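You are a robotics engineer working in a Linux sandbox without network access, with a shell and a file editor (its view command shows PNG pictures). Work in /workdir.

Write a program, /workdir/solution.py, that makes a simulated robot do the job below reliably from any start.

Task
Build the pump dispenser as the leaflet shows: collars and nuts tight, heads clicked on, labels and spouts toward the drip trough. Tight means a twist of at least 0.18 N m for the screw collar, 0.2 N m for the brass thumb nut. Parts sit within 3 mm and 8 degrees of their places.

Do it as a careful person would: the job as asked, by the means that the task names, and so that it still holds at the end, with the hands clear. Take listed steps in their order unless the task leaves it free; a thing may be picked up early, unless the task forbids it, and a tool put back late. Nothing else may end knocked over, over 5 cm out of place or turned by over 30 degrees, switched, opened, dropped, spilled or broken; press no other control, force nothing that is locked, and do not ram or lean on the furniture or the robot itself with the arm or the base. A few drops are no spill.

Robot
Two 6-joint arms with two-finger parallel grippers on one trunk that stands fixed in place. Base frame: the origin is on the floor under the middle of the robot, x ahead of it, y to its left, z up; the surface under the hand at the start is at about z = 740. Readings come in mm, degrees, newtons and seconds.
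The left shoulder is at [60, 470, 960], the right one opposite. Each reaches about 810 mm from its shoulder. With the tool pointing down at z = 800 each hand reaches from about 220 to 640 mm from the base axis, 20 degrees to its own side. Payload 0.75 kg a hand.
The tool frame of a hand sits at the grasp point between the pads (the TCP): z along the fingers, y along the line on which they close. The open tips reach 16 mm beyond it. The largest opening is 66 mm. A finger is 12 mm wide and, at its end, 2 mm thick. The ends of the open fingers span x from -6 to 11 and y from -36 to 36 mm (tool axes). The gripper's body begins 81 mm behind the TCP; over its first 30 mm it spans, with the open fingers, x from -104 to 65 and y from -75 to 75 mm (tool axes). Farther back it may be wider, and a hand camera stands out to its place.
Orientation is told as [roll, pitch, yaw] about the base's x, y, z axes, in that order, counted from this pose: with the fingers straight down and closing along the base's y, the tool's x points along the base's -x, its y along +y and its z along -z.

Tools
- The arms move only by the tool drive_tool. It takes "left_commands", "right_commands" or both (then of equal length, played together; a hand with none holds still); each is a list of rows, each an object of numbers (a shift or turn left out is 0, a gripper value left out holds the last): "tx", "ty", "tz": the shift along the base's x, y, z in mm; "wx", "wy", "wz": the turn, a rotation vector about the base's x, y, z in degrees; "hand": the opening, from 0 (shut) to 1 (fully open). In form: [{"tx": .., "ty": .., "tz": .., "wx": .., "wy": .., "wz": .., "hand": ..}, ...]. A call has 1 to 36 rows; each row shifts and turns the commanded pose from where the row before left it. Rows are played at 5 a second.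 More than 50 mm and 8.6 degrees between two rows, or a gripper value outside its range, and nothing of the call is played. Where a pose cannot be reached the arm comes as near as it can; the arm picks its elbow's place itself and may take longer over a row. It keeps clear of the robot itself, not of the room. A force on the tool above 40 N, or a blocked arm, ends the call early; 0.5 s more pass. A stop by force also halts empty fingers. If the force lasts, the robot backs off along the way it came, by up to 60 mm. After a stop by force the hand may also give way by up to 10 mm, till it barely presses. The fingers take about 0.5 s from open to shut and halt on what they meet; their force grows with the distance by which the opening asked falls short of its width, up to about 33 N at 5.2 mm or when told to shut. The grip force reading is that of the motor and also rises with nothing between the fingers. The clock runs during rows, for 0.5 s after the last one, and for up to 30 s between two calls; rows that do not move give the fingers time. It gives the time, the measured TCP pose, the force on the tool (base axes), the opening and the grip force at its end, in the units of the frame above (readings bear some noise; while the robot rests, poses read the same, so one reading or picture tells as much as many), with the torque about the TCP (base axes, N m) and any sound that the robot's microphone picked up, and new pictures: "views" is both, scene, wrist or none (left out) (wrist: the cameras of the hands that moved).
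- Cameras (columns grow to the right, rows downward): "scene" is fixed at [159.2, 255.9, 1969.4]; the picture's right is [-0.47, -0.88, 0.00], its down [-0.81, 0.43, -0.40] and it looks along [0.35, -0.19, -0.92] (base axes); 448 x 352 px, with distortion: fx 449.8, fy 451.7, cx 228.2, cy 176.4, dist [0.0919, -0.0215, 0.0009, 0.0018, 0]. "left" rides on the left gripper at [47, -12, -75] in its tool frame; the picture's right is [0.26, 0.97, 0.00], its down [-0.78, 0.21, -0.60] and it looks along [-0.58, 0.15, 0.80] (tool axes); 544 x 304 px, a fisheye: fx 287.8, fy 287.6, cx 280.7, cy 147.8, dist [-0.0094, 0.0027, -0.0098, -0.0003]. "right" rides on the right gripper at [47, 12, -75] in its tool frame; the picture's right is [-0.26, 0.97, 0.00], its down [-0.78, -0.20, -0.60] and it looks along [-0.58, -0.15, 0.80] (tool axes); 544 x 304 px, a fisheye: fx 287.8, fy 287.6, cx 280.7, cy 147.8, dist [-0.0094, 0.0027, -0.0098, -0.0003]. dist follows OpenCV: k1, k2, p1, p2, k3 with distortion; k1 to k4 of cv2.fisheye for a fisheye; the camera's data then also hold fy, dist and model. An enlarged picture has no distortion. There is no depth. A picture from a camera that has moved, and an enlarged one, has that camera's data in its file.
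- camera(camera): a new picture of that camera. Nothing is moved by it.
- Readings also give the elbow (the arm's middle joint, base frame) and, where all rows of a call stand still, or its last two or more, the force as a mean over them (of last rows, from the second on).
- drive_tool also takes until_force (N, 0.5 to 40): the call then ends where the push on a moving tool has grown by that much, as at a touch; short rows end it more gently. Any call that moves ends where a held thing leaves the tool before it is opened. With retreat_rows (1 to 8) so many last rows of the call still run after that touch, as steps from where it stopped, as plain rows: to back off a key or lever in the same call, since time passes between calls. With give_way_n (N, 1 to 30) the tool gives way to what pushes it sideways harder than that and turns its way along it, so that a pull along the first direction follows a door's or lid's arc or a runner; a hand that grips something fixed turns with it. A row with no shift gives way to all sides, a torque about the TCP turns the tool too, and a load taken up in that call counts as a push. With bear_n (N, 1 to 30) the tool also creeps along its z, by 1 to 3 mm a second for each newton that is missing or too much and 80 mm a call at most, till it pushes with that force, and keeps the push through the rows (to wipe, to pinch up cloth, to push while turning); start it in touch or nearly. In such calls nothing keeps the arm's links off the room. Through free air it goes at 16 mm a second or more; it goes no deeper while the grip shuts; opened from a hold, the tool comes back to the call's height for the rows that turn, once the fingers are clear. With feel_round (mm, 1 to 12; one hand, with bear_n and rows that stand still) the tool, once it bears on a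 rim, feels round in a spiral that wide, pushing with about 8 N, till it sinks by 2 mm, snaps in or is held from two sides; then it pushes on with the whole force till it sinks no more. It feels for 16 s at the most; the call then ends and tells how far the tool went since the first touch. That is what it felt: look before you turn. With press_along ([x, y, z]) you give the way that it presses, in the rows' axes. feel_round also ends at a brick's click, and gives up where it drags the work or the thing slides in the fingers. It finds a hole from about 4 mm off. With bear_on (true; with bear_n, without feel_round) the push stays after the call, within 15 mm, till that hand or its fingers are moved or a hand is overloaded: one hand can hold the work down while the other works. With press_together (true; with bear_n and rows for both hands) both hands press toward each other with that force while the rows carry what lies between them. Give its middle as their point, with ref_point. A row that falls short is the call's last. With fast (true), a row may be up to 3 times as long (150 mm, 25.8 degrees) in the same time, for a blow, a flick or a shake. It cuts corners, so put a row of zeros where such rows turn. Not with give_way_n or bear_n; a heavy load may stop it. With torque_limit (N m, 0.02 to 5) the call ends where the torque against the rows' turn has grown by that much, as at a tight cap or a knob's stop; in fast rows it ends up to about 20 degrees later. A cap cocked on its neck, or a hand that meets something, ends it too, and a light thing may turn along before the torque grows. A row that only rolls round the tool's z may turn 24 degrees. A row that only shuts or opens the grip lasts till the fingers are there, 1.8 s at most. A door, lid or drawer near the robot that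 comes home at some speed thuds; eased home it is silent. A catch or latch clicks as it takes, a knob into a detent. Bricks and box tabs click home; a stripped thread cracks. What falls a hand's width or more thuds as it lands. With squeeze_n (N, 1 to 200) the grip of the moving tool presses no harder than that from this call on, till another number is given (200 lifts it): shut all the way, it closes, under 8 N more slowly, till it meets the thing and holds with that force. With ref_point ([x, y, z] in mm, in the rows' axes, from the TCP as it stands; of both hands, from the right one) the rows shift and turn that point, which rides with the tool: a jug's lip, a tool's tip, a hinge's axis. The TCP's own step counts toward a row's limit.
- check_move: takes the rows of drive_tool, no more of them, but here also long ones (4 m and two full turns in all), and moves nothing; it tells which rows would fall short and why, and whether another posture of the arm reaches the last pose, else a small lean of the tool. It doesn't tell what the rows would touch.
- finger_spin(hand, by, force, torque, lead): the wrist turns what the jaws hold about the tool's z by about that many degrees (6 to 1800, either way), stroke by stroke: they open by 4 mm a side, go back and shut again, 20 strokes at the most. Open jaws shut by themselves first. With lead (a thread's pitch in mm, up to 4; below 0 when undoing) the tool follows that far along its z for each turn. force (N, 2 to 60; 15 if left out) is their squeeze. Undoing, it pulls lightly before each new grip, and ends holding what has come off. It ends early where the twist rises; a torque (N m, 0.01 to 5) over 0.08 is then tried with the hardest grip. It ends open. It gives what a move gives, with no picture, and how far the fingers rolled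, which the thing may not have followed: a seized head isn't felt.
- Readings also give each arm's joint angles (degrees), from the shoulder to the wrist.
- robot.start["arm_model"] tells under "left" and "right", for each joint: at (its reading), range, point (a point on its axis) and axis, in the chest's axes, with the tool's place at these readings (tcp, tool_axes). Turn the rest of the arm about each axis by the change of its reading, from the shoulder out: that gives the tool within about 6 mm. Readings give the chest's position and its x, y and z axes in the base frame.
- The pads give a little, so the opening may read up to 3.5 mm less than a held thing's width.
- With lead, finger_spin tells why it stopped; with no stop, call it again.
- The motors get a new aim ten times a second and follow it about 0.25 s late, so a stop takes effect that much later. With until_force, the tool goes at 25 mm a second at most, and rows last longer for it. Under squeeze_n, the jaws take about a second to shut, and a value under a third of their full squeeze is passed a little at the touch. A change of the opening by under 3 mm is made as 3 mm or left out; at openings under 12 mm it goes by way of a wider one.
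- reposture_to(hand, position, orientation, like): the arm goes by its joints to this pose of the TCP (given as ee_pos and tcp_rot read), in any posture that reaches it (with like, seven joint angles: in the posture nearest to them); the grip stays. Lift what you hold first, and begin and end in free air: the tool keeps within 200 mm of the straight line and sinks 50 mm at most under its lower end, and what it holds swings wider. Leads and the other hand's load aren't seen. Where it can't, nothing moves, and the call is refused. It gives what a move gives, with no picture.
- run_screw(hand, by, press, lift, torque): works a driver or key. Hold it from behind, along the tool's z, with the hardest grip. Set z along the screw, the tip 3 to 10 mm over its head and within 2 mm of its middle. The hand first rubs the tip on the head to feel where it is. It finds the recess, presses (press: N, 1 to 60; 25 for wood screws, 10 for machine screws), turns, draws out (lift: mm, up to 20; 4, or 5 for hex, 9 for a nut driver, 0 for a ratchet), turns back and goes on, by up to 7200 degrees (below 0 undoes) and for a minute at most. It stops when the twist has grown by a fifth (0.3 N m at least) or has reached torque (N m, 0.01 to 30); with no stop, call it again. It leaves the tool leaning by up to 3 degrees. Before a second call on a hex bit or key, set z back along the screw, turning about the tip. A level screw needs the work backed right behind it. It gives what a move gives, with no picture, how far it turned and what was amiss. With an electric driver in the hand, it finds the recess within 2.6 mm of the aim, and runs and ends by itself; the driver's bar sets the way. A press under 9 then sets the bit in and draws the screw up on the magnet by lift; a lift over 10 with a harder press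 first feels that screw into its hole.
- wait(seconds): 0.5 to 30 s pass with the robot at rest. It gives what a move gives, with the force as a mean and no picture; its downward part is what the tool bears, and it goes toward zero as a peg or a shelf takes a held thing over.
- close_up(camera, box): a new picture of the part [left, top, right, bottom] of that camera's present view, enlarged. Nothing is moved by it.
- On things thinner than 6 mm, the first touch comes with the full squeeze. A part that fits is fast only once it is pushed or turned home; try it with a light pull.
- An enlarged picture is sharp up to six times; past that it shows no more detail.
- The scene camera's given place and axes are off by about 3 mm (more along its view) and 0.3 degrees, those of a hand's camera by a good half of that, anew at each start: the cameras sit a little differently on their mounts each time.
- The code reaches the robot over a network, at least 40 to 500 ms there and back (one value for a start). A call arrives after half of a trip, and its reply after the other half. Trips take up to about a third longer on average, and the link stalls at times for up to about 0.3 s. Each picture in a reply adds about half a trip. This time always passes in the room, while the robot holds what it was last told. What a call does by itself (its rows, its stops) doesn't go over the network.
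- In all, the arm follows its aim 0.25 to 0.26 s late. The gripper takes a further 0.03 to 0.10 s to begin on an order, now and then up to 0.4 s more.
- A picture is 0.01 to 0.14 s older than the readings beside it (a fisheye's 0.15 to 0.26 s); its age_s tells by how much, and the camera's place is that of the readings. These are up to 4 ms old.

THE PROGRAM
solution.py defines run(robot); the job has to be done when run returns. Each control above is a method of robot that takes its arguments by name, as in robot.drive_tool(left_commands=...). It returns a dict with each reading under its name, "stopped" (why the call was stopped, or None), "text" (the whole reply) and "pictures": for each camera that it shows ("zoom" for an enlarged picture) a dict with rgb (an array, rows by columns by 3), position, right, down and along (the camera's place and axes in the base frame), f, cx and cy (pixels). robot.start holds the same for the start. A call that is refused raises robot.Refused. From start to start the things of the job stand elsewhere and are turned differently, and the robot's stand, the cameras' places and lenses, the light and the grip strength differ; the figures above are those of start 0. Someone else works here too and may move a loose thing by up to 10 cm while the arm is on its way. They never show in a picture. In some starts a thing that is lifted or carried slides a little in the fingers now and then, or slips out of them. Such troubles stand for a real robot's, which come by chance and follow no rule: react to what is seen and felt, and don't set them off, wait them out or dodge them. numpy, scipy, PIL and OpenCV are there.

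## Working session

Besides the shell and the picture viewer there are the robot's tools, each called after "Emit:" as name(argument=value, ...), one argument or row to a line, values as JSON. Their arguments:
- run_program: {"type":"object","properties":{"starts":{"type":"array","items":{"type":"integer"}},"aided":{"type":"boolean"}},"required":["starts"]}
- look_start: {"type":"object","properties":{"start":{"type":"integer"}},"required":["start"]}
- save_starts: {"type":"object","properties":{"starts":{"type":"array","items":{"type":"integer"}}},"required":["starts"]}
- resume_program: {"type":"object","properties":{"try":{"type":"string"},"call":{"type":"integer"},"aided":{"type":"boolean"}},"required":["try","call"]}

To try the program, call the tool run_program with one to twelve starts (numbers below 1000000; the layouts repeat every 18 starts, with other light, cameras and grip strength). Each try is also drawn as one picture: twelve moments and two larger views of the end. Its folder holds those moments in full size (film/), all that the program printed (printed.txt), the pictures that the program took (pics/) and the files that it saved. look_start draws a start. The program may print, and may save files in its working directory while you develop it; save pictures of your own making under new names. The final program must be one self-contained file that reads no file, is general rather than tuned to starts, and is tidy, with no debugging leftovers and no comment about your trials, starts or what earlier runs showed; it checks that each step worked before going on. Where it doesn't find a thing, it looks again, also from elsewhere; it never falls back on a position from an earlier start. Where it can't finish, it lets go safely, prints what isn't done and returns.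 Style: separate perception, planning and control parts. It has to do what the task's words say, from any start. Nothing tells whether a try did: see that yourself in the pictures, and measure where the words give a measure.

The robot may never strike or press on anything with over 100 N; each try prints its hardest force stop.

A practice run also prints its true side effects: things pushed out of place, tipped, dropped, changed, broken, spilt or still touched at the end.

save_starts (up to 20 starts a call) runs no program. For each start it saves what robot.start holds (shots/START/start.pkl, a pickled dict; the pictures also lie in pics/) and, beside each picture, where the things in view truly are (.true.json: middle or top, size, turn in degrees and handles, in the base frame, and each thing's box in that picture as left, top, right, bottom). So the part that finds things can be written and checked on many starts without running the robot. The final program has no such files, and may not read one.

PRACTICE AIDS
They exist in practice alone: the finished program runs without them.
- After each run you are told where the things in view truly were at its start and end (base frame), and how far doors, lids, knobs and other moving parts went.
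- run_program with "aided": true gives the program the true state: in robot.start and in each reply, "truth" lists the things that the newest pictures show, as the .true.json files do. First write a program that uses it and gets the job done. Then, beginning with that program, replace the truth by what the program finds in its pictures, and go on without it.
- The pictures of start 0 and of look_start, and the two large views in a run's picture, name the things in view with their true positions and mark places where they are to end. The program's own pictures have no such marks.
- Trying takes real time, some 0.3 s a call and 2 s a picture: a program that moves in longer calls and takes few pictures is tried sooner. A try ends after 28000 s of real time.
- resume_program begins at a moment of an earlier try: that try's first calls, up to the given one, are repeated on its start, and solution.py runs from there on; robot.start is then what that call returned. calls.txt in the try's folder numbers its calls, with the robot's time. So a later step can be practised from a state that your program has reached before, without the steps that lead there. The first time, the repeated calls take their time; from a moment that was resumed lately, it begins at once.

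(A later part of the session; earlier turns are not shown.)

```bash
cd /workdir && cat src/h_robot.py
```

```text
# ======================================================================================
# Control: finding and handling the parts
# ======================================================================================

class Robot:
    """The two arms and their cameras."""

    def __init__(self, robot):
        self.robot, self.world = robot, World(robot.start)
        self.arms = {side: Arm(robot, self.world, side) for side in SIDES}

    def use(self, side):
        """Gives one arm, once the other is out of its way."""
        for other in self.arms.values():
            if other.side != side and other.hand.joints[0] > -10:
                other.rest()
        return self.arms[side]

    def clear_view(self, area):
        """Swings each arm aside until it hides as little as it can of an area from the scene camera."""
        sight = Sight(self.world, self.world.overview, self.world.scene)
        pixels = sight.project(table_grid(20, area))

        def hidden(side, swing):
            hulls = arm_hulls(side, Arm.REST + (swing, 0, 0, 0, 0, 0), FULL_OPENING)
            return sight.view.pick(sight.cover(hulls), pixels).sum()

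        for side, arm in self.arms.items():
            arm.rest(min((0, -40, -75), key=functools.partial(hidden, side)))

    def survey(self, area):
        """An enlarged view of an area from the scene camera."""
        self.clear_view(area)
        overview, tiles = self.world.overview, []
        counts = np.ceil((area[1] - area[0]) / 305).astype(int)
        for cell in np.ndindex(*counts):
            middle = area[0] + (np.add(cell, 0.5) / counts) * (area[1] - area[0])
            point = apply(inverse(overview.pose), (*middle, TABLE_Z + 30))
            radius = np.max((area[1] - area[0]) / counts) / 2 + 54
            half = radius * overview.focal / point[2] * overview.size / overview.size[1]
            corner = np.clip(overview.project(point) - half, 0, np.maximum(overview.size - 2 * half, 0))
            box = np.r_[corner, np.minimum(corner + 2 * half, overview.size)].astype(int).tolist()
            tiles.append(View(self.robot.close_up(camera="scene", box=box)["pictures"]["zoom"]))
        return Sight(self.world, stitched(tiles), self.world.scene)

    def peer_at(self, point, *wanted, side=None, azimuth=None):
        """Looks at a point with a hand camera; None if no arm gets there."""
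        sides = [side] if side else sorted(SIDES, key=lambda side: reach_to(side, point))
        plan = plan_look([self.world.hands[side] for side in sides], point, azimuth)
        if not plan:
            return None
        arm = self.use(plan[0].side)
        arm.travel(plan[1], None if arm.hand.held else FULL_OPENING)
        return arm.look(*wanted)

    def read_label(self, flask):
        """Looks at a flask's faces until it is clear which bears the label, and spins its model to suit."""
        faces = sorted((0, 90, 180, 270), key=lambda face: abs(wrap(yaw_of(flask.pose) + face)))
        for face in list(faces):
            pose = spun(flask.pose, face)
            sight = face in faces and self.peer_at(apply(pose, LABEL), flask, azimuth=yaw_of(pose))
            if sight:
                self.insist_on(flask, sight)
                faces = ([face for face in faces if sight.printed(flask, face)]
                         or [face for face in faces if sight.printed(flask, face) is None])
            if len(faces) == 1:
                self.world.hand_over(flask, flask.parent, faces[0])
                return
        raise Setback(f"the label of the {flask.kind.name} cannot be made out")

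    @staticmethod
    def insist_on(thing, sight):
        if not sight.confirms(thing):
            thing.lost, thing.root.lost = True, not sight.confirms(thing.root)
            raise Setback(f"the {thing.kind.name} is not where it was")

    def sights_of(self, *areas):
        """Yields (view, area): the scene camera's of each area, then the hands', beginning with what was hidden."""
        for area in areas:
            sight = self.survey(area).track()
            yield sight, area
        grid = table_grid(20, area)
        hidden, middle = grid[~sight.view.shows(sight.project(grid))], np.mean(areas[0], axis=0)
        spots = table_grid(200, area + [(90,), (-10,)])
        promise = [5 * len(nearby(hidden, spot, 130)) - np.linalg.norm(spot[:2] - middle) for spot in spots]
        for spot in spots[np.argsort(promise)[::-1]]:
            sight = self.peer_at(spot)
            if sight:
                yield sight, area

    def locate(self, things):
        """Looks for things as they are laid out until all are found."""
        return any(all([sight.find(thing, area) for thing in things if thing.lost])
                   for sight, area in self.sights_of(TABLE_AREA))

    def search_for(self, thing):
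        """Looks for a thing that has been moved or has fallen, from near to far."""
        for sight, area in self.sights_of(around(thing.position, 150), TABLE_TOP):
            if sight.recall(thing):
                return True
            if sight.find(thing, area, tumbled=True):
                if thing.kind.shape.radius < 40:
                    close, thing.lost = around(thing.position, 30), True
                    self.survey(close).find(thing, close, tumbled=True)
                    thing.lost = False
                return True
        return False

    def grasp(self, carry):
        arm, thing, handle = self.use(carry.hand.side), carry.thing, carry.handle
        planned, opening = thing.position, grasp_width(handle, thing.pose @ carry.grip)

        def tool(back):
            if np.linalg.norm(thing.position - planned) > 20:
                raise Setback(f"the {thing.kind.name} has moved")
            return above_table(thing.pose @ carry.grip, opening) @ pose_of(-back * UP)

        thing.handle, clear = handle, way_out(tool(0), thing)
        arm.travel(tool(clear + 25), handle.approach)
        self.insist_on(thing, arm.look(thing))
        arm.go(tool(clear + 4))
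        self.insist_on(thing, arm.align(lambda: tool(clear + 4), [thing], (opening - handle.width) / 7))
        arm.go(tool(0), 15, opening)
        arm.align(lambda: tool(0), [thing], 1.5, 3, height_weight=0.7)
        if not arm.grips(handle):
            arm.hand.failures.append(arm.hand.true_joints)
            arm.set_opening(handle.approach)
            arm.go(tool(clear + 25))
            self.world.loosen(thing, 5 * ON_TABLE)
            raise Setback(f"the fingers missed the {thing.kind.name}")
        arm.give.unsettle(0.1)
        return arm

    def pick(self, carry):
        arm, thing = self.grasp(carry), carry.thing
        arm.hand.held, thing.fitted, thing.haunts = thing, False, [(thing.parent, thing.local)]
        self.world.hand_over(thing, arm.hand)
        pads = arm.hand.pose @ pose_of(PAD)
        if thing.kind is BAR and arm.hand.opening < BAR_WEB:
            roll = roll_of(arm.hand.pose) * unit(np.cross(pads[:3, 1], UP))
            thing.local = inverse(arm.hand.pose) @ twist_about(thing.grip_point, np.r_[0, 0, 0, roll]) @ thing.pose
        self.world.loosen(thing, (0.7, 2, 0.5, 1.5, 1.5, 2), pads)
        miss = np.r_[(pads[:3, 3] - thing.grip_point), 0, 0, 0]
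        across = np.r_[pads[:3, 1], 0, 0, 0] / (2 if thing.handle in thing.kind.handles[1:] else 0.3)
        self.world.measure(thing, arm.hand, thing.grip_point, np.outer(across, across), across * (across @ miss))
        arm.go(shifted(arm.hand.pose, thing.kind.lift * UP))
        return arm

    def release(self, arm, thing):
        """Opens the fingers a little and backs off a thing."""
        arm.set_opening(thing.handle.release)
        arm.go(arm.hand.pose @ pose_of(-(way_out(arm.hand.pose, thing) + 15) * UP))
        self.world.loosen(thing, (1, 1, 2, 1.5, 1.5, 2))

    def set_down(self, arm, spots):
        """Puts the held thing on the first of some spots that the hand gets to."""
        thing = arm.hand.held
        goals = (easiest_goal(self.world, arm.hand, spot, 30) for spot in spots)
        goal = next((goal for goal in goals if goal is not None), None)
        if goal is None:
            raise Setback(f"there is nowhere to put the {thing.kind.name}")

        def tool(height):
            pose = resting(thing.kind, levelled(goal @ inverse(thing.local)) @ thing.local) @ inverse(thing.local)
            return shifted(above_table(pose, thing.handle.release), height * UP)

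        arm.travel(tool(18))
        arm.look(thing)
        arm.go(tool(-1), 8, push=TOUCH)
        self.world.hand_over(thing, None)
        arm.hand.held = None
        self.release(arm, thing)
        settled = resting(thing.kind, thing.pose)
        if tilt_of(settled) < 45:
            settled = upright(*thing.position[:2], yaw=yaw_of(thing.pose))
        self.world.loosen(thing, np.array([1, 1, 5, 5, 5, 0.5]) * (1 + abs(tilt_of(thing.pose) - tilt_of(settled)) / 6))
        self.world.constrain(thing, None, settled, 100 * ON_TABLE + rocking(settled))
        thing.lost = not arm.look(thing).confirms(thing)

    def shift(self, thing, keep_clear=NO_POINTS):
        """Moves a thing to a free spot near the builder; False if there is no way."""
        plan = plan_shift(self.world, thing, keep_clear)
        if plan:
            self.set_down(self.pick(plan[0]), plan[1:])
        return bool(plan)

    def insert(self, arm, place):
        """Lowers the held part into a place. Where it lands on a rim, it is lifted and tried a little aside."""
        thing, world = arm.hand.held, self.world
        wanted, grip = [thing, place.stand, place.host], thing.local
        goal = easiest_goal(world, arm.hand, place.pose, place.rims[0] + 12)
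        if goal is None:
            raise Setback(f"the {thing.kind.name} cannot be put in as it is held")
        spin, hover = yaw_of(goal) - yaw_of(place.pose), max(place.rims[0] + 15, 45)

        def tool(height, aside=(0, 0)):
            if np.linalg.norm(twist_between(grip, thing.local)[3:]) > 12:
                raise Setback(f"the {thing.kind.name} has turned in the fingers")
            return shifted(spun(place.pose, spin), (*aside, height)) @ inverse(thing.local)

        def sinks(aim, below, pace=6):
            arm.go(aim, pace, push=TOUCH)
            return place.miss(thing)[2] < below

        def get_past(rim):
            misses = []
            while len(misses) < 18:
                aside = next_aim(misses)
                if not sinks(tool(rim + 4, aside), rim + 16, 15):
                    break
                arm.align(lambda: tool(rim + 4, aside), wanted, 1.0, 3)
                misses.append(place.miss(thing)[:2])
                if sinks(tool(max(rim - 8, -2), aside), rim - 2.5):
                    if rim > place.rims[-1] or rim < place.proud + 10 or sinks(tool(-2.5, aside), 5):
                        return
                arm.allow_for_slip()
            raise Setback(f"the {thing.kind.name} does not go in")

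        if thing.kind.thread:
            spin += WRIST_TURN - arm.hand.readings_for(tool(0))[5]
        thing.haunts += [(place.host, inverse(place.host.pose) @ shifted(spun(place.pose, spin), height * UP))
                         for height in (place.proud, *place.rims)]
        for crosswise in (0, 90 * np.sign(arm.hand.readings_for(tool(0))[5]))[thing.kind is BAR:]:
            arm.travel(spun(tool(hover), crosswise))        # a part may hide the stand unless it is held crosswise
            sight = arm.look(*wanted)
            if sight.confirms(place.stand) or place.stand in sight.quality:
                break
        self.insist_on(place.stand, sight)
        if crosswise:
            arm.go(tool(hover), 45)
        for rim in place.rims:
            get_past(rim)
        world.hand_over(thing, place.host)
        arm.hand.held, place.thing, place.wound, place.fast = None, thing, 0.0, False
        world.loosen(thing, (1, 1, 1, 1, 1, 1))
        world.constrain(thing, place.host, spun(place.pose, spin), (0.6, 0.6, 100, 1, 1, 100))

    def drag(self, stand, drag):
        """Pulls the stand a little at a time, and leaves off if the fingers ride up the pocket's wall."""
        arm = self.use(drag.hand.side)
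        arm.travel(stand.pose @ drag.hook @ pose_of(-55 * UP), 0)
        arm.align(lambda: stand.pose @ drag.hook @ pose_of(-55 * UP), [stand], 4, 3)
        arm.go(stand.pose @ drag.hook, 15)
        start, slack = arm.hand.pose, 20 * unit(drag.shift)
        for pull in np.linspace(0, drag.shift + slack, 3 + int(np.linalg.norm(drag.shift) / 40))[1:]:
            arm.go(shifted(start, pull), 12, push=6 * unit(drag.shift) - 6 * UP)
            if arm.hand.position[2] > start[2, 3] + 10:
                break
        moved = (arm.hand.position - start[:3, 3]) * (1, 1, 0) - slack
        arm.go(shifted(start, moved), push=TOUCH)
        arm.go(arm.hand.pose @ pose_of(-55 * UP))
        self.world.put(stand, None, shifted(stand.pose, moved), (8, 8, 0.15, 0.15, 0.15, 8))
        stand.lost = not arm.look(stand).confirms(stand)
```

```bash
cd /workdir && cat src/e_eyes.py
```

```text
# ======================================================================================
# Perception: tracking known things and finding new ones
# ======================================================================================

ON_TABLE = np.array([1.0, 1.0, 0.0, 0.0, 0.0, 1.0])      # the ways in which a standing thing can move
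GOOD_MATCH = 0.5


class Sight:
    """One view of the world."""

    def __init__(self, world, view, camera):
        self.world, self.view, self.camera = world, view, camera
        self.quality, self.in_plain_view = {}, []
        hulls = []
        for hand in world.hands.values():
            if hand is camera.parent:
                hulls += [apply(hand.pose, hull) for hull in finger_hulls(hand.opening)]
            else:
                hulls += arm_hulls(hand.side, hand.true_joints, hand.opening)
        blank = view.rgb.max(axis=2) == 0 if camera is world.scene else False
        view.hidden = cv2.dilate(self.cover(hulls) | blank, np.ones((9, 9))) > 0

    def project(self, points):
        return self.view.project(apply(inverse(self.camera.pose), points))

    def cover(self, hulls):
        return self.view.cover([apply(inverse(self.camera.pose), hull) for hull in hulls])

    def screens(self, *but):
        return [thing.body for thing in self.world.all() if thing not in but]

    def rating(self, thing):
        """How well a thing, with all that it bears, has matched."""
        return np.median([quality for other, quality in self.quality.items() if thing in (other, other.root)] or 0)

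    def confirms(self, thing):
        return self.rating(thing) > GOOD_MATCH

    def fit(self, things, slack=np.zeros(6)):
        """Matches things as one rigid group; None if too little of them is in view."""
        bodies, screens = [thing.body for thing in things], self.screens(*things)
        seen = outline(self.view, self.camera.pose, bodies, screens)
        if len(seen) < max(10, len(bodies[0][0].points) / 16 - 12) or seen.breadth < 2:
            return None
        pivot = seen.points.mean(0)
        covariance = self.world.doubt(things[0], self.camera, pivot) + np.diag(np.square(slack) + 0.05)
        return fit(self.view, self.camera.pose, bodies, screens, seen, pivot, covariance)

    def believe(self, frame, found, roughness=1.0):
        """Feeds a match to the filter, allowing for small errors of the models."""
        ray = found.pivot - self.camera.position
        error = roughness * max(0.2, 0.4 * np.linalg.norm(ray) / self.view.focal[0])
        share = error / (np.linalg.norm(found.seen.points.std(0)) + 1)
        noise = np.diag([error ** 2] * 3 + [np.degrees(share) ** 2] * 3)
        noise[:3, :3] += np.outer(ray, ray) * share ** 2
        damping = np.linalg.inv(np.eye(6) + found.information @ noise)
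        self.world.measure(frame, self.camera, found.pivot, damping @ found.information, damping @ found.pull)

    def track(self, *wanted):
        """Finds the camera's pose from all that stands in view, then the pose of each thing."""
        standing = [thing for thing in self.world.all() if not isinstance(thing.root, Hand)]
        standing.sort(key=lambda thing: np.linalg.norm(thing.position - self.camera.position))
        steady = [thing for thing in standing if self.steady(thing)]
        if steady and np.trace(self.world.doubt(steady[0], self.camera, steady[0].position)) > 6:
            found = self.fit(steady)
            if found and found.quality > 0.4 and len(found.seen) > 100:
                self.believe(steady[np.bincount(found.seen.owner).argmax()], found, roughness=4)
        for thing in sorted(self.world.all(), key=lambda thing: -len(thing.kind.shape.points)):
            if thing in wanted or (thing in steady and self.is_landmark(thing)):
                self.follow(thing, thing in wanted)
        if any(map(self.confirms, self.quality)):
            for thing in self.in_plain_view:
                thing.lost = self.rating(thing) < (0.42 if thing.kind is STAND else 0.25)
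        return self

    def calibrate(self):
        """Finds how a hand camera sits on its mount from its own fingers."""
        hand = self.camera.parent
        bare = copy.copy(self.view)
        bare.hidden = np.zeros_like(bare.hidden)
        found = refine(bare, self.camera.pose, [(finger_shape(hand.opening), hand.pose)], hand.position,
                       self.world.doubt(hand, self.camera, hand.position), reaches=(10, 6, 4, 3, 2))
        if found.quality > GOOD_MATCH:
            self.believe(hand, found)

    def steady(self, thing):
        return np.trace(self.world.doubt(thing, self.world.scene, thing.position)[:2, :2]) < 40

    def pixel_size(self, kind, position):
        return kind.shape.radius * self.view.focal[0] / np.linalg.norm(position - self.camera.position)

    def is_landmark(self, thing):
        return self.pixel_size(thing.kind, thing.position) > 14 and thing.kind is not CRADLE

    def follow(self, thing, insist):
        found = self.fit([thing])
        if not found:
            return
        if grade(thing, found) < (0.55 if thing.kind is STAND else 0.65 * insist) and not thing.fitted:
            slack = 5 * ON_TABLE if thing.parent is None else np.array([2, 2, 2, 4, 4, 4])
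            wider = self.fit([thing], slack)
            if grade(thing, wider) > max(GOOD_MATCH, grade(thing, found) + 0.12):
                self.world.loosen(thing, slack, pose_of(wider.pivot))
                found = wider
        self.quality[thing] = grade(thing, found)
        if self.quality[thing] > GOOD_MATCH:
            self.believe(thing, found, roughness=4 if thing.kind is LEAFLET else 1)
        if thing.parent is None and len(found.seen) > (250 if thing.kind is STAND else 50):
            self.in_plain_view.append(thing)

    def printed(self, flask, face):
        """Whether there is print on the face that lies so many degrees round a flask; None if it isn't seen."""
        pose, eye = spun(flask.pose, face), self.camera.position
        y, z = np.meshgrid(np.arange(-14, 15), np.arange(-12, 13))
        points = apply(pose, np.dstack([0 * y, y, z]) + LABEL)
        pixels, brush = self.project(points), np.ones((7, 7))
        seen = self.view.shows(pixels) & in_sight(eye, points.reshape(-1, 3), self.screens(flask)).reshape(y.shape)
        seen = cv2.erode(seen.astype(np.uint8), brush) > 0
        if seen.mean() < 0.6 or unit(apply(pose, LABEL) - eye) @ pose[:3, 0] < 0.3:
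            return None
        ink = cv2.morphologyEx(self.view.sample(pixels)[..., 0], cv2.MORPH_BLACKHAT, brush)
        return bool(np.percentile(ink[seen], 90) > 2.5)

    def colours(self):
        """Each pixel's colour against the table's, as the kinds' colour bounds take it."""
        pixels = self.project(table_grid(15))
        smooth = np.log(cv2.blur(self.view.rgb, (3, 3)).astype(np.float32) + 10)
        table = self.view.pick(smooth, pixels[self.view.shows(pixels)])
        red, green, blue = np.moveaxis(smooth - (np.median(table, axis=0) if len(table) else 0), 2, 0)
        return np.dstack([green, red - green, blue - green])

    def unexplained(self, kind, near):
        """The patches of a kind's colour that belong to no known thing and are not far too large."""
        known = self.cover([apply(thing.pose, hull) for thing in self.world.all() for hull in thing.kind.shape.hulls])
        mask = cv2.inRange(self.colours, *kind.colour)
        mask[self.view.hidden | (cv2.dilate(known, np.ones((7, 7))) > 0)] = 0
        radius = self.pixel_size(kind, near)
        _, patches, sizes, _ = cv2.connectedComponentsWithStats(mask)
        mask[sizes[patches, cv2.CC_STAT_AREA] > 12 * radius ** 2] = 0
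        mask = cv2.morphologyEx(mask, cv2.MORPH_CLOSE, np.ones((1 + 2 * int(radius / 10),) * 2))
        return np.pad(mask[1:-1, 1:-1], 1) > 0

    def colour_share(self, thing):
        """How much of a thing, of all that nothing stands in front of, shows in its own colour."""
        points = apply(thing.pose, thing.kind.shape.skin * (0.8, 0.8, 0.95))
        pixels = self.project(points[in_sight(self.camera.position, points, self.screens(thing))])
        coloured = self.view.pick(cv2.inRange(self.colours, *thing.kind.colour), pixels) > 0
        return np.sum(coloured & self.view.shows(pixels)) / (len(pixels) + 1)

    def right_way_up(self, kind, pose):
        """Whether the shading on top of a collar or nut bears out the end on which a pose has it."""
        if not kind.flat or abs(pose[2, 2]) < 0.7:
            return True
        top = pose_of((*pose[:2, 3], apply(pose, kind.shape.skin)[:, 2].max()))
        rings = [hoops(0 * UP, UP, radius, 1)[0] @ turn(9 * radius * UP) for radius in np.linspace(*kind.flat, 12)]
        dim, bright = np.percentile(self.view.sample(self.project(apply(top, rings)))[..., 0], (15, 85))
        return (bright - dim < 0.16 * (bright + 5)) == (pose[2, 2] > 0)

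    def detect(self, thing, rest, area):
        """The best (score, pose, match) of a thing that rests in the given way in an area."""
        kind, shape = thing.kind, thing.kind.shape
        load = [other for other in self.world.things if other is thing or (other.root is thing and not other.lost)]
        mask = np.any([self.unexplained(part, (*np.mean(area, 0), TABLE_Z)) for part in {one.kind for one in load}], 0)
        core = apply(rest, shape.core)
        rest, core = shifted(rest, core.mean(0) * (-1, -1, 0)), core - core.mean(0) * (1, 1, 0)
        spots = self.world.on_floor(table_grid(8 if shape.radius > 70 else 4, area), thing)
        blurred = cv2.blur(mask.astype(np.float32), (15, 15))
        pixels = self.project(spots + core.mean(0))
        spots = spots[self.view.shows(pixels) & (self.view.pick(blurred, pixels) > 0.1)]
        period = kind.span if tilt_of(rest) < 45 or (tilt_of(rest) > 135 and not kind.span) else 360
        yaws = np.arange(-period / 2, period / 2 + 0.1, 6 if shape.radius > 70 else 10) + yaw_of(thing.pose)
        filled = np.array([self.view.pick(mask, self.project(spots[:, None] + core @ turn(yaw * UP).T)).mean(1)
                           for yaw in yaws])
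        best = 0, None, None
        for attempt in range(8):
            if not filled.size or filled.max() < 0.2 or best[0] > (0.85 if attempt < 2 else kind.score):
                break
            spot = spots[filled.max(0).argmax()]
            near = np.linalg.norm(spots - spot, axis=1) < 30
            variants = [np.r_[spots[near][row.argmax()] - spot, yaw * UP]
                        for yaw, row in zip(wrap(yaws), filled[:, near]) if row.max() > 0.85 * filled.max()]
            pose = shifted(rest, spot)
            corners = spot + core.mean(0) + corners_of([-np.ones(3), np.ones(3)]) * (shape.radius + 15)
            found = match(self.view.crop(self.project(corners), 10), self.camera.pose,
                          [(part.kind.shape, pose @ inverse(thing.pose) @ part.pose) for part in load], spot,
                          np.diag([400, 400, 0.01, 0.01, 0.01, 1e6]), max(10, shape.radius / 8) * np.eye(6)[:2],
                          variants, self.screens())
            pose = found.motion @ pose
            pixels = self.project(apply(pose, shape.core))
            coloured, shown = self.view.pick(mask, pixels).mean(), self.view.shows(pixels).mean()
            score = found.quality * min(1, 5 * coloured, 1.5 * shown)
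            best = max(best, (score, pose, found), key=lambda item: item[0])
            filled[:, near] = 0
        return best

    def find(self, thing, area=TABLE_AREA, tumbled=False):
        """Looks for a lost thing as it is laid out, or in any way that it may lie, and puts it back in the world."""
        kind = thing.kind
        finds = [self.detect(thing, rest, area) for rest in (kind.rests if tumbled else kind.rests[:1])]
        finds = [(score - tilt_of(pose) / 3000, pose, found) for score, pose, found in finds
                 if score > kind.score and (not tumbled or self.right_way_up(kind, pose))]
        if finds:
            self.quality[thing], pose, found = max(finds, key=lambda item: item[0])
            leaning = np.array([0, 0, 6, 4, 4, 0]) * (tumbled and thing.handle is not None and kind.span == 180)
            self.world.put(thing, None, pose, 30 * ON_TABLE + rocking(pose) + leaning)
            found.pivot, found.pull = apply(found.motion, found.pivot), np.zeros(6)
            self.believe(thing, found)
            thing.fitted, thing.haunts = False, []
        return bool(finds)

    def recall(self, thing):
        """Looks for a lost thing where it has sat, or may have dropped in."""
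        last = thing.parent, thing.local
        for parent, local in [last] + thing.haunts:
            if isinstance(parent, Thing) and parent.known:
                self.world.put(thing, parent, local, (1, 1, 2, 1.5, 1.5, 15 if thing.kind is HEAD else 2))
                self.follow(thing, False)
                if self.quality.get(thing, 0) > GOOD_MATCH and self.colour_share(thing) > 0.15:
                    return True
        (thing.parent, thing.local), thing.lost = last, True
        return False


def grade(thing, found):
    """The quality of a thing's match. A long thing's sides still match after it has slid, so its ends have to."""
    ends = found.agreement[np.abs(thing.kind.shape.tangents[found.seen.index, 1]) < 0.7]
    if thing.kind in (STAND, TROUGH, BAR) and len(ends) > 8:
        return min(found.quality, ends.mean() + 0.05)
    return found.quality


def rocking(pose):
    """The errors of a thing's height and tilt as it rests on the table."""
    return np.full(6, 0.15) if tilt_of(pose) < 45 else np.array([1, 1, 1, 3, 3, 3])


def stitched(views):
    """Joins enlarged pictures from one camera into a single view."""
    focal = np.median([view.focal[0] for view in views])
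    low = np.min([-view.centre / view.focal for view in views], axis=0) * focal
    high = np.max([(view.size - view.centre) / view.focal for view in views], axis=0) * focal
    width, height = (high - low).astype(int)
    rgb = np.zeros((height, width, 3), np.uint8)
    for view in views:
        scale = focal / view.focal
        cv2.warpAffine(view.rgb, np.c_[np.diag(scale), -low - scale * view.centre], (width, height), rgb,
                       cv2.INTER_LINEAR, cv2.BORDER_TRANSPARENT)
    right, down, along, position = views[0].pose[:3].T
    return View(dict(rgb=rgb, right=right, down=down, along=along, position=position, f=focal, cx=-low[0], cy=-low[1]))
```

```bash
cd /workdir && cat src/g_arm.py; ls; ls runs 2>/dev/null | tail -30
```

```text
# ======================================================================================
# Control: moving an arm
# ======================================================================================

TOUCH = np.zeros(3)


class Setback(Exception):
    """A step has not worked, but may be tried again."""


MISHAPS = (Setback, ValueError)     # the latter from a picture or a pose that leaves nothing to compute with


class Give:
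    """Learns how far soft joints stay from their aims: by a bias, by sag under load, and by friction."""

    STIFFNESS = np.array([0.75, 4.6, 4.0, 0.18, 0.9, 0.18])     # N m for each degree

    def __init__(self):
        self.terms = np.c_[np.zeros(6), (0, 2.45, 1.8, 1, 1, 0), (0.35, 0.85, 0.45, 0.15, 0.22, 0.4)]
        self.covariance = np.tile(np.diag([0.1, 0.7, 0.2]) ** 2, (6, 1, 1))

    @staticmethod
    def causes(load, ways):
        return np.c_[np.ones(6), load, -ways]

    def expected(self, load, ways):
        return np.sum(self.terms * self.causes(load, ways), axis=1)

    def for_push(self, slopes, force):
        """How much farther the joints have to aim for the tool to push with a force."""
        return np.degrees(force @ slopes[:3]) / 1000 / self.STIFFNESS

    def unsettle(self, error):
        self.covariance[:, 0, 0] += np.square(error)

    def learn(self, load, ways, found):
        """Takes in what was found after a free move, for the joints that were driven."""
        surprise = found - self.expected(load, ways)
        for joint in np.flatnonzero(ways):
            cause = self.causes(load, ways)[joint]
            shared = self.covariance[joint] @ cause
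            gain = shared / (cause @ shared + (0.06, 0.12, 0.2, 0.05, 0.12, 0.08)[joint] ** 2)
            self.terms[joint] += gain * surprise[joint]
            self.covariance[joint] -= np.outer(gain, shared)


class Arm:
    REST = np.array([0.0, -10.0, 105.0, 0.0, 85.0, 0.0])
    IDLE = np.array([0.03, 0.04, 0.06, 0.08, 0.08, 0.15])   # joint moves that are not worth making
    ROW_KEYS = ("tx", "ty", "tz", "wx", "wy", "wz")

    def __init__(self, robot, world, side):
        self.robot, self.world, self.side, self.hand = robot, world, side, world.hands[side]
        self.give, self.heard, self.shut = Give(), "", False
        self.command, self.in_step = self.hand.reading, False

    def call(self, control, **arguments):
        try:
            reply = getattr(self.robot, control)(**arguments)
        except self.robot.Refused as refusal:
            raise Setback(f"the robot refused a move: {refusal}") from refusal
        self.world.read(reply)
        self.heard += str(reply.get("heard", ""))
        return reply

    def aim_for(self, joints, ways=np.zeros(6), push=None):
        extra = 0 if push is None else self.give.for_push(jacobian(self.side, joints), push)
        return tool_pose(self.side, joints + extra - self.give.expected(gravity_load(self.side, joints), ways))

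    def get_in_step(self):
        """Sets the commanded pose outright, which rows cannot do. It takes free air and a well bent elbow."""
        self.command, self.in_step = self.aim_for(self.hand.joints), True
        angles = Rotation.from_matrix(self.command[:3, :3] @ TOOL_DOWN).as_euler("xyz", degrees=True)
        self.call("reposture_to", hand=self.side, position=self.command[:3, 3].tolist(),
                  orientation=angles.tolist(), like=np.insert(self.hand.joints, 2, 0).tolist())

    def play(self, aims, opening=None, **options):
        """Drives the commanded pose through some aims, one row each where the limits allow it."""
        rows, grip = [], {} if opening is None else {"hand": min(opening / FULL_OPENING, 1.0)}
        self.shut = self.shut if opening is None else opening == 0
        for aim in aims:
            twist = twist_between(self.command, aim)
            count = 1 + int(max(np.linalg.norm(twist[:3]) / 49, np.linalg.norm(twist[3:]) / 25))
            if np.linalg.norm(twist[3:]) / count > 8.4:
                options["fast"] = True
            rows += [dict(zip(self.ROW_KEYS, np.round(twist / count, 4).tolist()), **grip)] * count
            self.command = aim
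        for first in range(0, len(rows), 36):
            reply = self.call("drive_tool", **{self.side + "_commands": rows[first:first + 36]}, **options)
            if reply["stopped"] or "out of reach" in reply["text"]:
                self.command, self.in_step = self.hand.reading, False
                self.hand.failures.append(self.hand.true_joints)
                self.check_load()
                raise Setback(f"the {self.side} arm stopped: {reply['stopped'] or 'out of reach'}")
        self.check_load()

    def check_load(self):
        thing = self.hand.held
        if thing and self.hand.opening < min(thing.handle.width / 3, 5):
            self.world.hand_over(thing, None)
            self.hand.held, thing.lost = None, True
            raise Setback(f"the {thing.kind.name} slipped out of the fingers")

    def follow(self, postures, pace=45.0, opening=None, push=None, **options):
        """Takes the joint readings through some postures at up to pace mm a row, easing out.

        A move that touches something gives the force to push with, even if that is zero.
        """
        postures = np.vstack([self.hand.joints, postures])
        shifts = np.diff([tool_pose(self.side, joints)[:3, 3] for joints in postures], axis=0)
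        turns = np.abs(np.diff(postures, axis=0)) * (5, 5, 4, 4, 4, 2)
        steps = np.maximum(np.linalg.norm(shifts, axis=1), turns.max(1))
        marks = np.r_[0, np.cumsum(steps + 1e-6)]
        stops, stride = [marks[-1]], 1.5
        while stops[0] > 1.5 * stride or stops[0] > pace / 2:
            stops.insert(0, stops[0] - min(stride, stops[0] / 1.5))
            stride = min(3 * stride, pace)
        aims, reached, ways = [], self.hand.joints, np.zeros(6)
        for stop in stops:
            joints = np.array([np.interp(stop, marks, column) for column in postures.T])
            change = joints - reached
            moving = (np.abs(change) > self.IDLE) | (change * ways > 0)
            ways = np.where(moving, np.sign(change), ways)
            if not aims:
                aims.append(self.aim_for(reached, 0.75 * ways))
            reached = np.where(moving, joints, reached)
            aims.append(self.aim_for(reached, ways, push))
        self.play(aims + aims[-1:], opening, **options)
        self.give.unsettle(0.02 + min(marks[-1] / 4000, 0.1))
        if push is None and self.in_step:
            self.give.learn(self.hand.load, ways, self.hand.joints - joints_for(self.side, self.command))

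    def line(self, start, end):
        """The joint readings along a straight way, as far as it lies within reach."""
        count = 2 + int(np.linalg.norm(twist_between(start, end)) / 10)
        poses = [blend(start, end, share) for share in np.linspace(0, 1, count)]
        return [self.hand.readings_for(pose if strain(self.hand, pose) < np.inf else within_reach(self.side, pose))
                for pose in poses]

    def go(self, goal, pace=25.0, opening=None, push=None):
        self.follow(self.line(self.hand.pose, goal)[1:], pace, opening, push)

    def travel(self, goal, opening=None):
        """A long move. After a setback, the fingers first let go of whatever they are not meant to carry."""
        if self.shut and not self.hand.held and self.hand.opening > 3:
            self.set_opening(self.hand.opening + 6)
        if not self.in_step:
            self.pass_over(tool_pose(self.side, self.REST + (self.hand.joints[0], 15, -15, 0, 0, self.hand.joints[5])))
            self.get_in_step()
        self.pass_over(goal, opening)

    def pass_over(self, goal, opening=None):
        """Goes up, over whatever stands in between, and down to a goal."""
        height = travel_height(self.world, self.hand, goal)
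        rise, sink = (self.line(pose, shifted(pose, max(height - pose[2, 3], 0) * UP))
                      for pose in (self.hand.pose, goal))
        over = np.linspace(rise[-1], sink[-1], 12)
        if opening is None or abs(opening - self.hand.opening) < 3:
            self.follow([*rise, *over, *sink[::-1]])
        else:
            self.follow([*rise, *over])
            self.follow(sink[::-1], opening=opening)
        self.allow_for_slip()

    def allow_for_slip(self):
        if self.hand.held:
            self.world.loosen(self.hand.held, (1, 0.1, 1, 0.3, 2, 0.5), self.hand.pose @ pose_of(PAD))

    def bear_down(self, force=0.0):
        """Stays where it is and presses down with a force, letting go of all other strain."""
        self.follow([self.hand.joints], push=-force * UP)

    def rest(self, swing=0.0):
        joints = self.REST + swing * np.eye(6)[0]
        if np.abs(joints - self.hand.true_joints).max() > 8:
            self.travel(tool_pose(self.side, joints), None if self.hand.held else FULL_OPENING)

    def set_opening(self, opening, squeeze=200):
        self.play([self.command], opening, squeeze_n=squeeze)

    def grips(self, handle, squeeze=200):
        """Shuts the fingers, and tells whether they have stopped at a handle's width."""
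        self.set_opening(0, squeeze)
        return abs(self.hand.opening + PAD_GIVE - handle.width) < handle.play

    def sight(self):
        return Sight(self.world, View(self.robot.camera(camera=self.side)["pictures"][self.side]), self.hand.camera)

    def look(self, *wanted):
        return self.sight().track(*wanted)

    def align(self, goal, wanted, tolerance, tries=4, height_weight=0.2):
        """Looks and corrects until the hand is at goal(), a pose that follows what is seen."""
        swing = max(0.7, np.radians(self.hand.held.kind.shape.radius) if self.hand.held else 0)
        for attempt in range(tries):
            sight = self.look(*wanted)
            miss = twist_between(self.hand.pose, goal(), apply(self.hand.pose, PAD))
            if attempt == tries - 1 or np.linalg.norm(miss * (1, 1, height_weight, 1, 1, swing)) < tolerance:
                return sight
            self.go(goal())


dev
keep
pics
runs
shots
solution.py
src
start0
view
042_start89
042_start91
042_start92
042_start93
042_start94
042_start95
042_start96
042_start99
043_start88
044_start96
045_start123
045_start43
045_start45
045_start65
045_start70
045_start74
045_start88
045_start95
046_start103
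046_start106
046_start107
046_start108
046_start109
046_start114
046_start115
046_start117
046_start118
046_start119
046_start134
046_start141
```

```bash
cd /workdir && cat dev/fuzz.py; cat dev/fz; cat dev/fzs.py; cat dev/cams.py; cat dev/mk.py
```

```text
# planning fuzz: fuzz.py seeds... ; jittered layouts, two things moved up to 100 mm, random joint offsets, drag errors
import sys
src=open('/workdir/dev/fake.py').read().replace("__name__=='__main__'","False")
src=src.replace("s.step(h); P=tool_pose(h,s.q[h])","s.step(h); P=tool_pose(h,s.q[h]+hand.calibration[:6])")
src=src.replace("    def find(sight,t,area=None):","    found=jiggle(found,n)\n    def find(sight,t,area=None):")
src=src.replace("h.joint_block]*=1e-6","h.joint_block]*=1e-6; h.calibration[:6]=RNG[0].normal(size=6)*(1.1,.7,.9,2.8,2.2,2); h.locate()")
exec(src); RNG=[None]
KINDS={k.name:k for k in _G.values() if isinstance(k,Kind)}
def jiggle(found,n):
    rng=RNG[0]=np.random.default_rng(n)
    found=[(a,spun(shifted(P,(*rng.normal(size=2)*2,0)),rng.normal()) if a!='leaflet' else P) for a,P in found]
    for i in rng.choice([i for i,(a,_) in enumerate(found) if KINDS[a].handles and 'bar' not in a],n//18%3,replace=False):
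        a,P=found[i]; gaps=gaps_to(np.vstack([apply(Q,KINDS[b].shape.skin) for k,(b,Q) in enumerate(found) if k!=i]))
        for _ in range(50):
            Q=spun(shifted(P,turn(rng.uniform(0,360)*UP)[:,0]*rng.uniform(40,100)),rng.uniform(-25,25)); sk=apply(Q,KINDS[a].shape.skin)
            if gaps(sk).min()>8 and Q[0,3]>245: found[i]=(a,Q); print(f'[{n} moved {a} {P[:2,3].round()} {Q[:2,3].round()}]',end=''); break
    return found
_drag=Robot.drag
def drag(s,st,d):
    _drag(s,st,d); k=np.linalg.norm(d.shift)/200; st.local=spun(shifted(st.local,(*RNG[0].normal(size=2)*6*k,0)),RNG[0].normal(3,6)*k)
Robot.drag=drag
if __name__=='__main__':
    for n in map(int,sys.argv[1:]):
        try: main(n)
        except Exception: print(' CRASH',traceback.format_exc()[-400:].replace('\n','|'),'\n   sim')
        sys.stdout.flush()
#!/bin/bash
# fz from to : fuzz on both cores
cd /workdir; export OMP_NUM_THREADS=1
python dev/fuzz.py $(seq $1 2 $2) > /tmp/z1.txt 2>&1 & python dev/fuzz.py $(seq $(($1+1)) 2 $2) > /tmp/z2.txt 2>&1; wait
import re,collections
for f in ('/tmp/z1.txt','/tmp/z2.txt'):
    for l in open(f):
        if '==' not in l: continue
        n=re.search(r'== (\d+)',l)[1]; c=collections.Counter(re.findall(r'[LR]:(\w+)',l)); out=[]
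        lim=dict(trou=3,sham=3,cond=3,body=3,tube=3,coll=8,bar=3,nut=5,head=8)
        out+=[f'{k}x{v}' for k,v in c.items() if v>lim[k]]
        if l.count('DRAG')>3: out.append(f"drags{l.count('DRAG')}")
        out+=[f'dragcost{x}' for x in re.findall(r'DRAG \w+ c([\d.]+)',l) if float(x)>25]
        out+=[f'dragtilt{x}' for x in re.findall(r'DRAG \w+ c[\d.]+ y\S+ t(\d+)',l) if int(x)<24]
        out+=[f'{a}{b}' for a,b in re.findall(r"'([a-z ]+) (-[\d.]+)'",l) if float(b)<-5]+re.findall(r"LIMIT[^']*",l)[:1]+re.findall('SETBACK.*|CRASH',l)
        if out: print(n,*out)
# cams.py run from to : tool pose (as read) at each picture of a final-build run
import sys; sys.path.insert(0,'/workdir/dev')
from lib import *
d=rundir(sys.argv[1]); a,b=map(int,sys.argv[2:4])
calls=[l.split() for l in open(d+'/calls.txt') if l[0].isdigit()]
pics=sorted(glob.glob(d+'/pics/*.png'),key=lambda f:int(f.split('/')[-1].split('_')[0]))
first={s:[f for f in pics if f.endswith(f'000_{s}.png')] for s in SIDES}
pics=[f for f in pics if not f.split('/')[-1].startswith('000')]
def mount(s):
    k=SIDES[s]; R=np.column_stack([(-.26*k,.97,0),(-.78,-.205*k,-.6),(-.58,-.15*k,.8)])
    return pose_of((47,12*k,-75),Rotation.from_matrix(R).as_matrix())
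shots=[c for c in calls if c[3] in('camera','close_up')]
print(len(shots),len(pics))
for c,f in zip(shots,pics):
    if a<=int(c[0])<=b:
        s=f.split('_')[-1][:-4]
        if s in SIDES:
            T=load(f).pose@inverse(mount(s)); print(c[0],c[1],f.split('/')[-1],T[:3,3].round(),'J',joints_for(s,T).round())
        else: print(c[0],c[1],f.split('/')[-1])
# mk.py final | mk.py [resume=folder:call] [until=n] [skip=a,b] [strict=1] [extra=file]
import sys,glob
src=''.join(open(f).read() for f in sorted(glob.glob('/workdir/src/*.py')))
if sys.argv[1:]==['final']: open('/workdir/solution.py','w').write(src.rstrip()+'\n'); sys.exit()
c=dict(a.split('=') for a in sys.argv[1:]); extra=open(c.pop('extra')).read() if 'extra' in c else ''
if 'resume' in c: f,n=c['resume'].split(':'); c['resume']=glob.glob(f'/workdir/runs/{f}*')[0]+f'/ck/{n}.pkl'; c['call']=int(n); open(c['resume'])
for k in ('until','p','rows'):
    if k in c: c[k]=int(c[k])
if 'skip' in c: c['skip']=[int(x) for x in c['skip'].split(',')]
s=src+f'CFG={c!r}\n'+open('/workdir/dev/foot.py').read()+extra; compile(s,'s','exec'); open('/workdir/solution.py','w').write(s)
```

```bash
cd /workdir && cat runs/046_start141/printed.txt | uniq -c; ls runs/046_start141; tail -30 runs/046_start141/calls.txt | cut -c1-200; N=$(tail -1 runs/046_start141/calls.txt | awk '{print $1}'); python dev/cams.py 046_start141 $((N-30)) $N; cat dev/fake.py
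```

```text
      1 solution.py:1590: RuntimeWarning: overflow encountered in multiply
      1   gaps = cell * cv2.distanceTransform(free, cv2.DIST_L2, 5)
     19 Trying again, as there is nowhere to put the locking bar.
      1 Giving up, as there is nowhere to put the locking bar.
      1 Not done: locking bar, thumb nut, thumb nut, pump head, pump head, pump head.
calls.txt
film
film.png
pics
printed.txt
solution.py
478 865.1 s drive_tool
479 867.0 s drive_tool
480 868.8 s drive_tool
481 870.7 s drive_tool
482 872.5 s drive_tool
483 874.4 s drive_tool
484 876.2 s drive_tool
485 878.1 s drive_tool
486 879.9 s drive_tool
487 881.8 s drive_tool
488 883.0 s drive_tool
489 884.0 s drive_tool
490 886.1 s drive_tool
491 886.9 s drive_tool
492 888.8 s drive_tool
493 888.9 s camera
494 895.8 s drive_tool
495 897.2 s drive_tool
496 901.1 s drive_tool
497 902.7 s drive_tool
498 902.9 s camera
499 904.9 s drive_tool
500 905.0 s camera
501 906.6 s drive_tool
502 906.8 s camera
503 908.7 s drive_tool
504 908.8 s camera
505 910.4 s drive_tool
506 912.3 s drive_tool
507 917.1 s drive_tool
152 152
493 888.9 543_left.png [362.  54. 890.] J [54. 35. 70. -1. 74.  2.]
498 902.9 549_right.png [ 686. -258.  796.] J [18. 57. 52.  5. 42. 83.]
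500 905.0 551_right.png [ 697. -254.  783.] J [18. 61. 48.  5. 42. 83.]
502 906.8 553_right.png [ 695. -253.  783.] J [18. 61. 48.  4. 42. 84.]
504 908.8 555_right.png [ 701. -251.  770.] J [18. 64. 44.  4. 44. 84.]
# kinematic stand-in for the robot: tests planning and paths with perfect knowledge
exec(open('/workdir/dev/lib.py').read())
import traceback
class Fake:
    class Refused(Exception): pass
    def __init__(s,n):
        s.start=pickle.load(open(f'/workdir/shots/{n%18}/start.pkl','rb')); s.t=0; s.calls=0
        s.q={h:np.delete(s.start[h+'_joint angles'],2) for h in SIDES}; s.cmd={h:tool_pose(h,s.q[h]) for h in SIDES}; s.w={h:66. for h in SIDES}; s.g=Give(); s.notes=[]
    def reply(s):
        r=dict(stopped=None,text='',time=s.t); s.calls+=1
        for h in SIDES:
            P=tool_pose(h,s.q[h]); r[h+'_ee_pos']=P[:3,3]; r[h+'_tcp_rot']=Rotation.from_matrix(P[:3,:3]@TOOL_DOWN).as_euler('xyz',degrees=True); r[h+'_width']=s.w[h]; r[h+'_torque']=r[h+'_ft_force']=np.zeros(3); r[h+'_joint angles']=np.insert(s.q[h],2,0)
        return r
    def step(s,h):
        a=joints_for(h,s.cmd[h])
        if a[2]<13 or a[1]>70 or abs(a[5])>175 or a[4]<8 or a[4]>126: s.notes.append(f'LIMIT {a.round()}')
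        a=a+s.g.expected(gravity_load(h,s.q[h]),np.zeros(6)); s.q[h]=np.clip(s.q[h],a-s.g.terms[:,2],a+s.g.terms[:,2])
    def drive_tool(s,**k):
        for h in SIDES:
            rows=k.get(h+'_commands')
            if not rows: continue
            s.t+=len(rows)*.2+.7; w=s.job.world; hand=w.hands[h]; worst=(99,)
            skins=[(t,t.skin) for t in w.all() if t is not hand.held]
            for r in rows:
                tw=np.array([r.get(x,0) for x in Arm.ROW_KEYS]); assert np.linalg.norm(tw[:3])<50 and np.linalg.norm(tw[3:])<(25.8 if k.get('fast') else 8.6)
                s.cmd[h]=twist_about(s.cmd[h][:3,3],tw)@s.cmd[h]; s.step(h); P=tool_pose(h,s.q[h])
                if 'hand' in r:
                    near=[t for t in w.all() if t.handle and np.linalg.norm(t.grip_point-apply(P,PAD))<8]
                    s.w[h]=max(r['hand']*66,near[0].handle.width-1 if near else 0)
                for t,sk in skins:
                    if np.linalg.norm(t.position-P[:3,3])<450 and (not t.handle or np.linalg.norm(t.grip_point-apply(P,PAD))>25) and not(t.kind is STAND and s.w[h]<1):
                        worst=min(worst,(round(clearance(P,s.w[h],sk),1),t.kind.name))
            if worst[0]<4: s.notes.append(f'{worst[1]} {worst[0]}')
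        return s.reply()
    def reposture_to(s,hand,position,orientation,like):
        s.cmd[hand]=pose_of(position,Rotation.from_euler('xyz',orientation,degrees=True).as_matrix()@TOOL_DOWN); s.step(hand); s.t+=1.2; return s.reply()
    def camera(s,camera): return s.start
class Stub:
    def confirms(s,t): return True
    def calibrate(s): pass
    def printed(s,f,face): return abs(wrap(yaw_of(f.pose)+face))<45
    def track(s,*a,**k): return s
Arm.sight=lambda s:Stub()
Place.seats=lambda s,t:np.linalg.norm(s.miss(t)[:3])<7
def rub_in(a,p): pass
def trace(cls,name,f):
    old=getattr(cls,name)
    def new(s,*a,**k):
        print(' ',f(s,*a),end='')
        try: return old(s,*a,**k)
        finally:
            if s.robot.notes: print(' !',list(dict.fromkeys(s.robot.notes))[:3],end=''); s.robot.notes.clear()
    setattr(cls,name,new)
trace(Robot,'pick',lambda s,c:f'{c.hand.side[0].upper()}:{c.thing.kind.name.split()[0 if c.thing.kind in FLASKS else -1][:4]}({c.cost:.1f} t{180-tilt_of(c.grip):.0f})')
trace(Robot,'set_down',lambda s,a,p:'>' if not isinstance(p,tuple) or p[0][0,3]>320 else f'x{p[0][0,3]:.0f}')
trace(Robot,'drag',lambda s,st,d:f'DRAG {d.hand.side} c{d.cost:.1f} y{d.hook[1,3]:.0f} t{180-tilt_of(d.hook):.0f} {d.shift[:2].round()}')
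trace(Robot,'insert',lambda s,*a:'')
trace(Robot,'peer_at',lambda s,*a:'o')
Screwing.run=lambda s:(s.turn(0),setattr(s.thing,'local',shifted(s.thing.local,-s.place.miss(s.thing)[2]*UP)),s.wind_back(),s.turn(320),True)[-1]
def snaps_on(arm):
    h=min(arm.world.all(HEAD),key=lambda t:np.linalg.norm(t.position-arm.hand.position)); h.local=shifted(h.local,-2.5*UP); return True
def main(n):
    found=pickle.load(open(f'/workdir/keep/s{18+n%18}/found.pkl','rb'))
    if n%18==13: found+=[('screw collar',upright(333,-133)),('screw collar',upright(340,-281)),('thumb nut',upright(400,-380))]
    def find(sight,t,area=None):
        i=[a for a,_ in found].index(t.kind.name); r.job.world.put(t,None,found.pop(i)[1],np.ones(6)*.1); return True
    Sight.find=find; Robot.locate=lambda s,things,area=None:all([find(None,t) for t in things])
    r=Fake(n); r.job=j=Job(r); t0=time.time(); print('==',n,end='')
    for h in j.world.hands.values(): j.world.covariance[h.joint_block,h.joint_block]*=1e-6
    try:
        for i,st in enumerate(j.steps()):
            st()
            if i==0: im=topview(j.world,col=(200,200,200))
    except Setback as e: print(' SETBACK',e)
    cv2.imwrite(f'/tmp/top{n}.png',topview(j.world,im)); globals()['J']=j
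    print(f'\n   sim {r.t:.0f}s calls {r.calls} cpu {time.time()-t0:.0f}s')
if __name__=='__main__':
    for n in map(int,sys.argv[1:]): main(n)
```

View /workdir/runs/046_start141/film.png

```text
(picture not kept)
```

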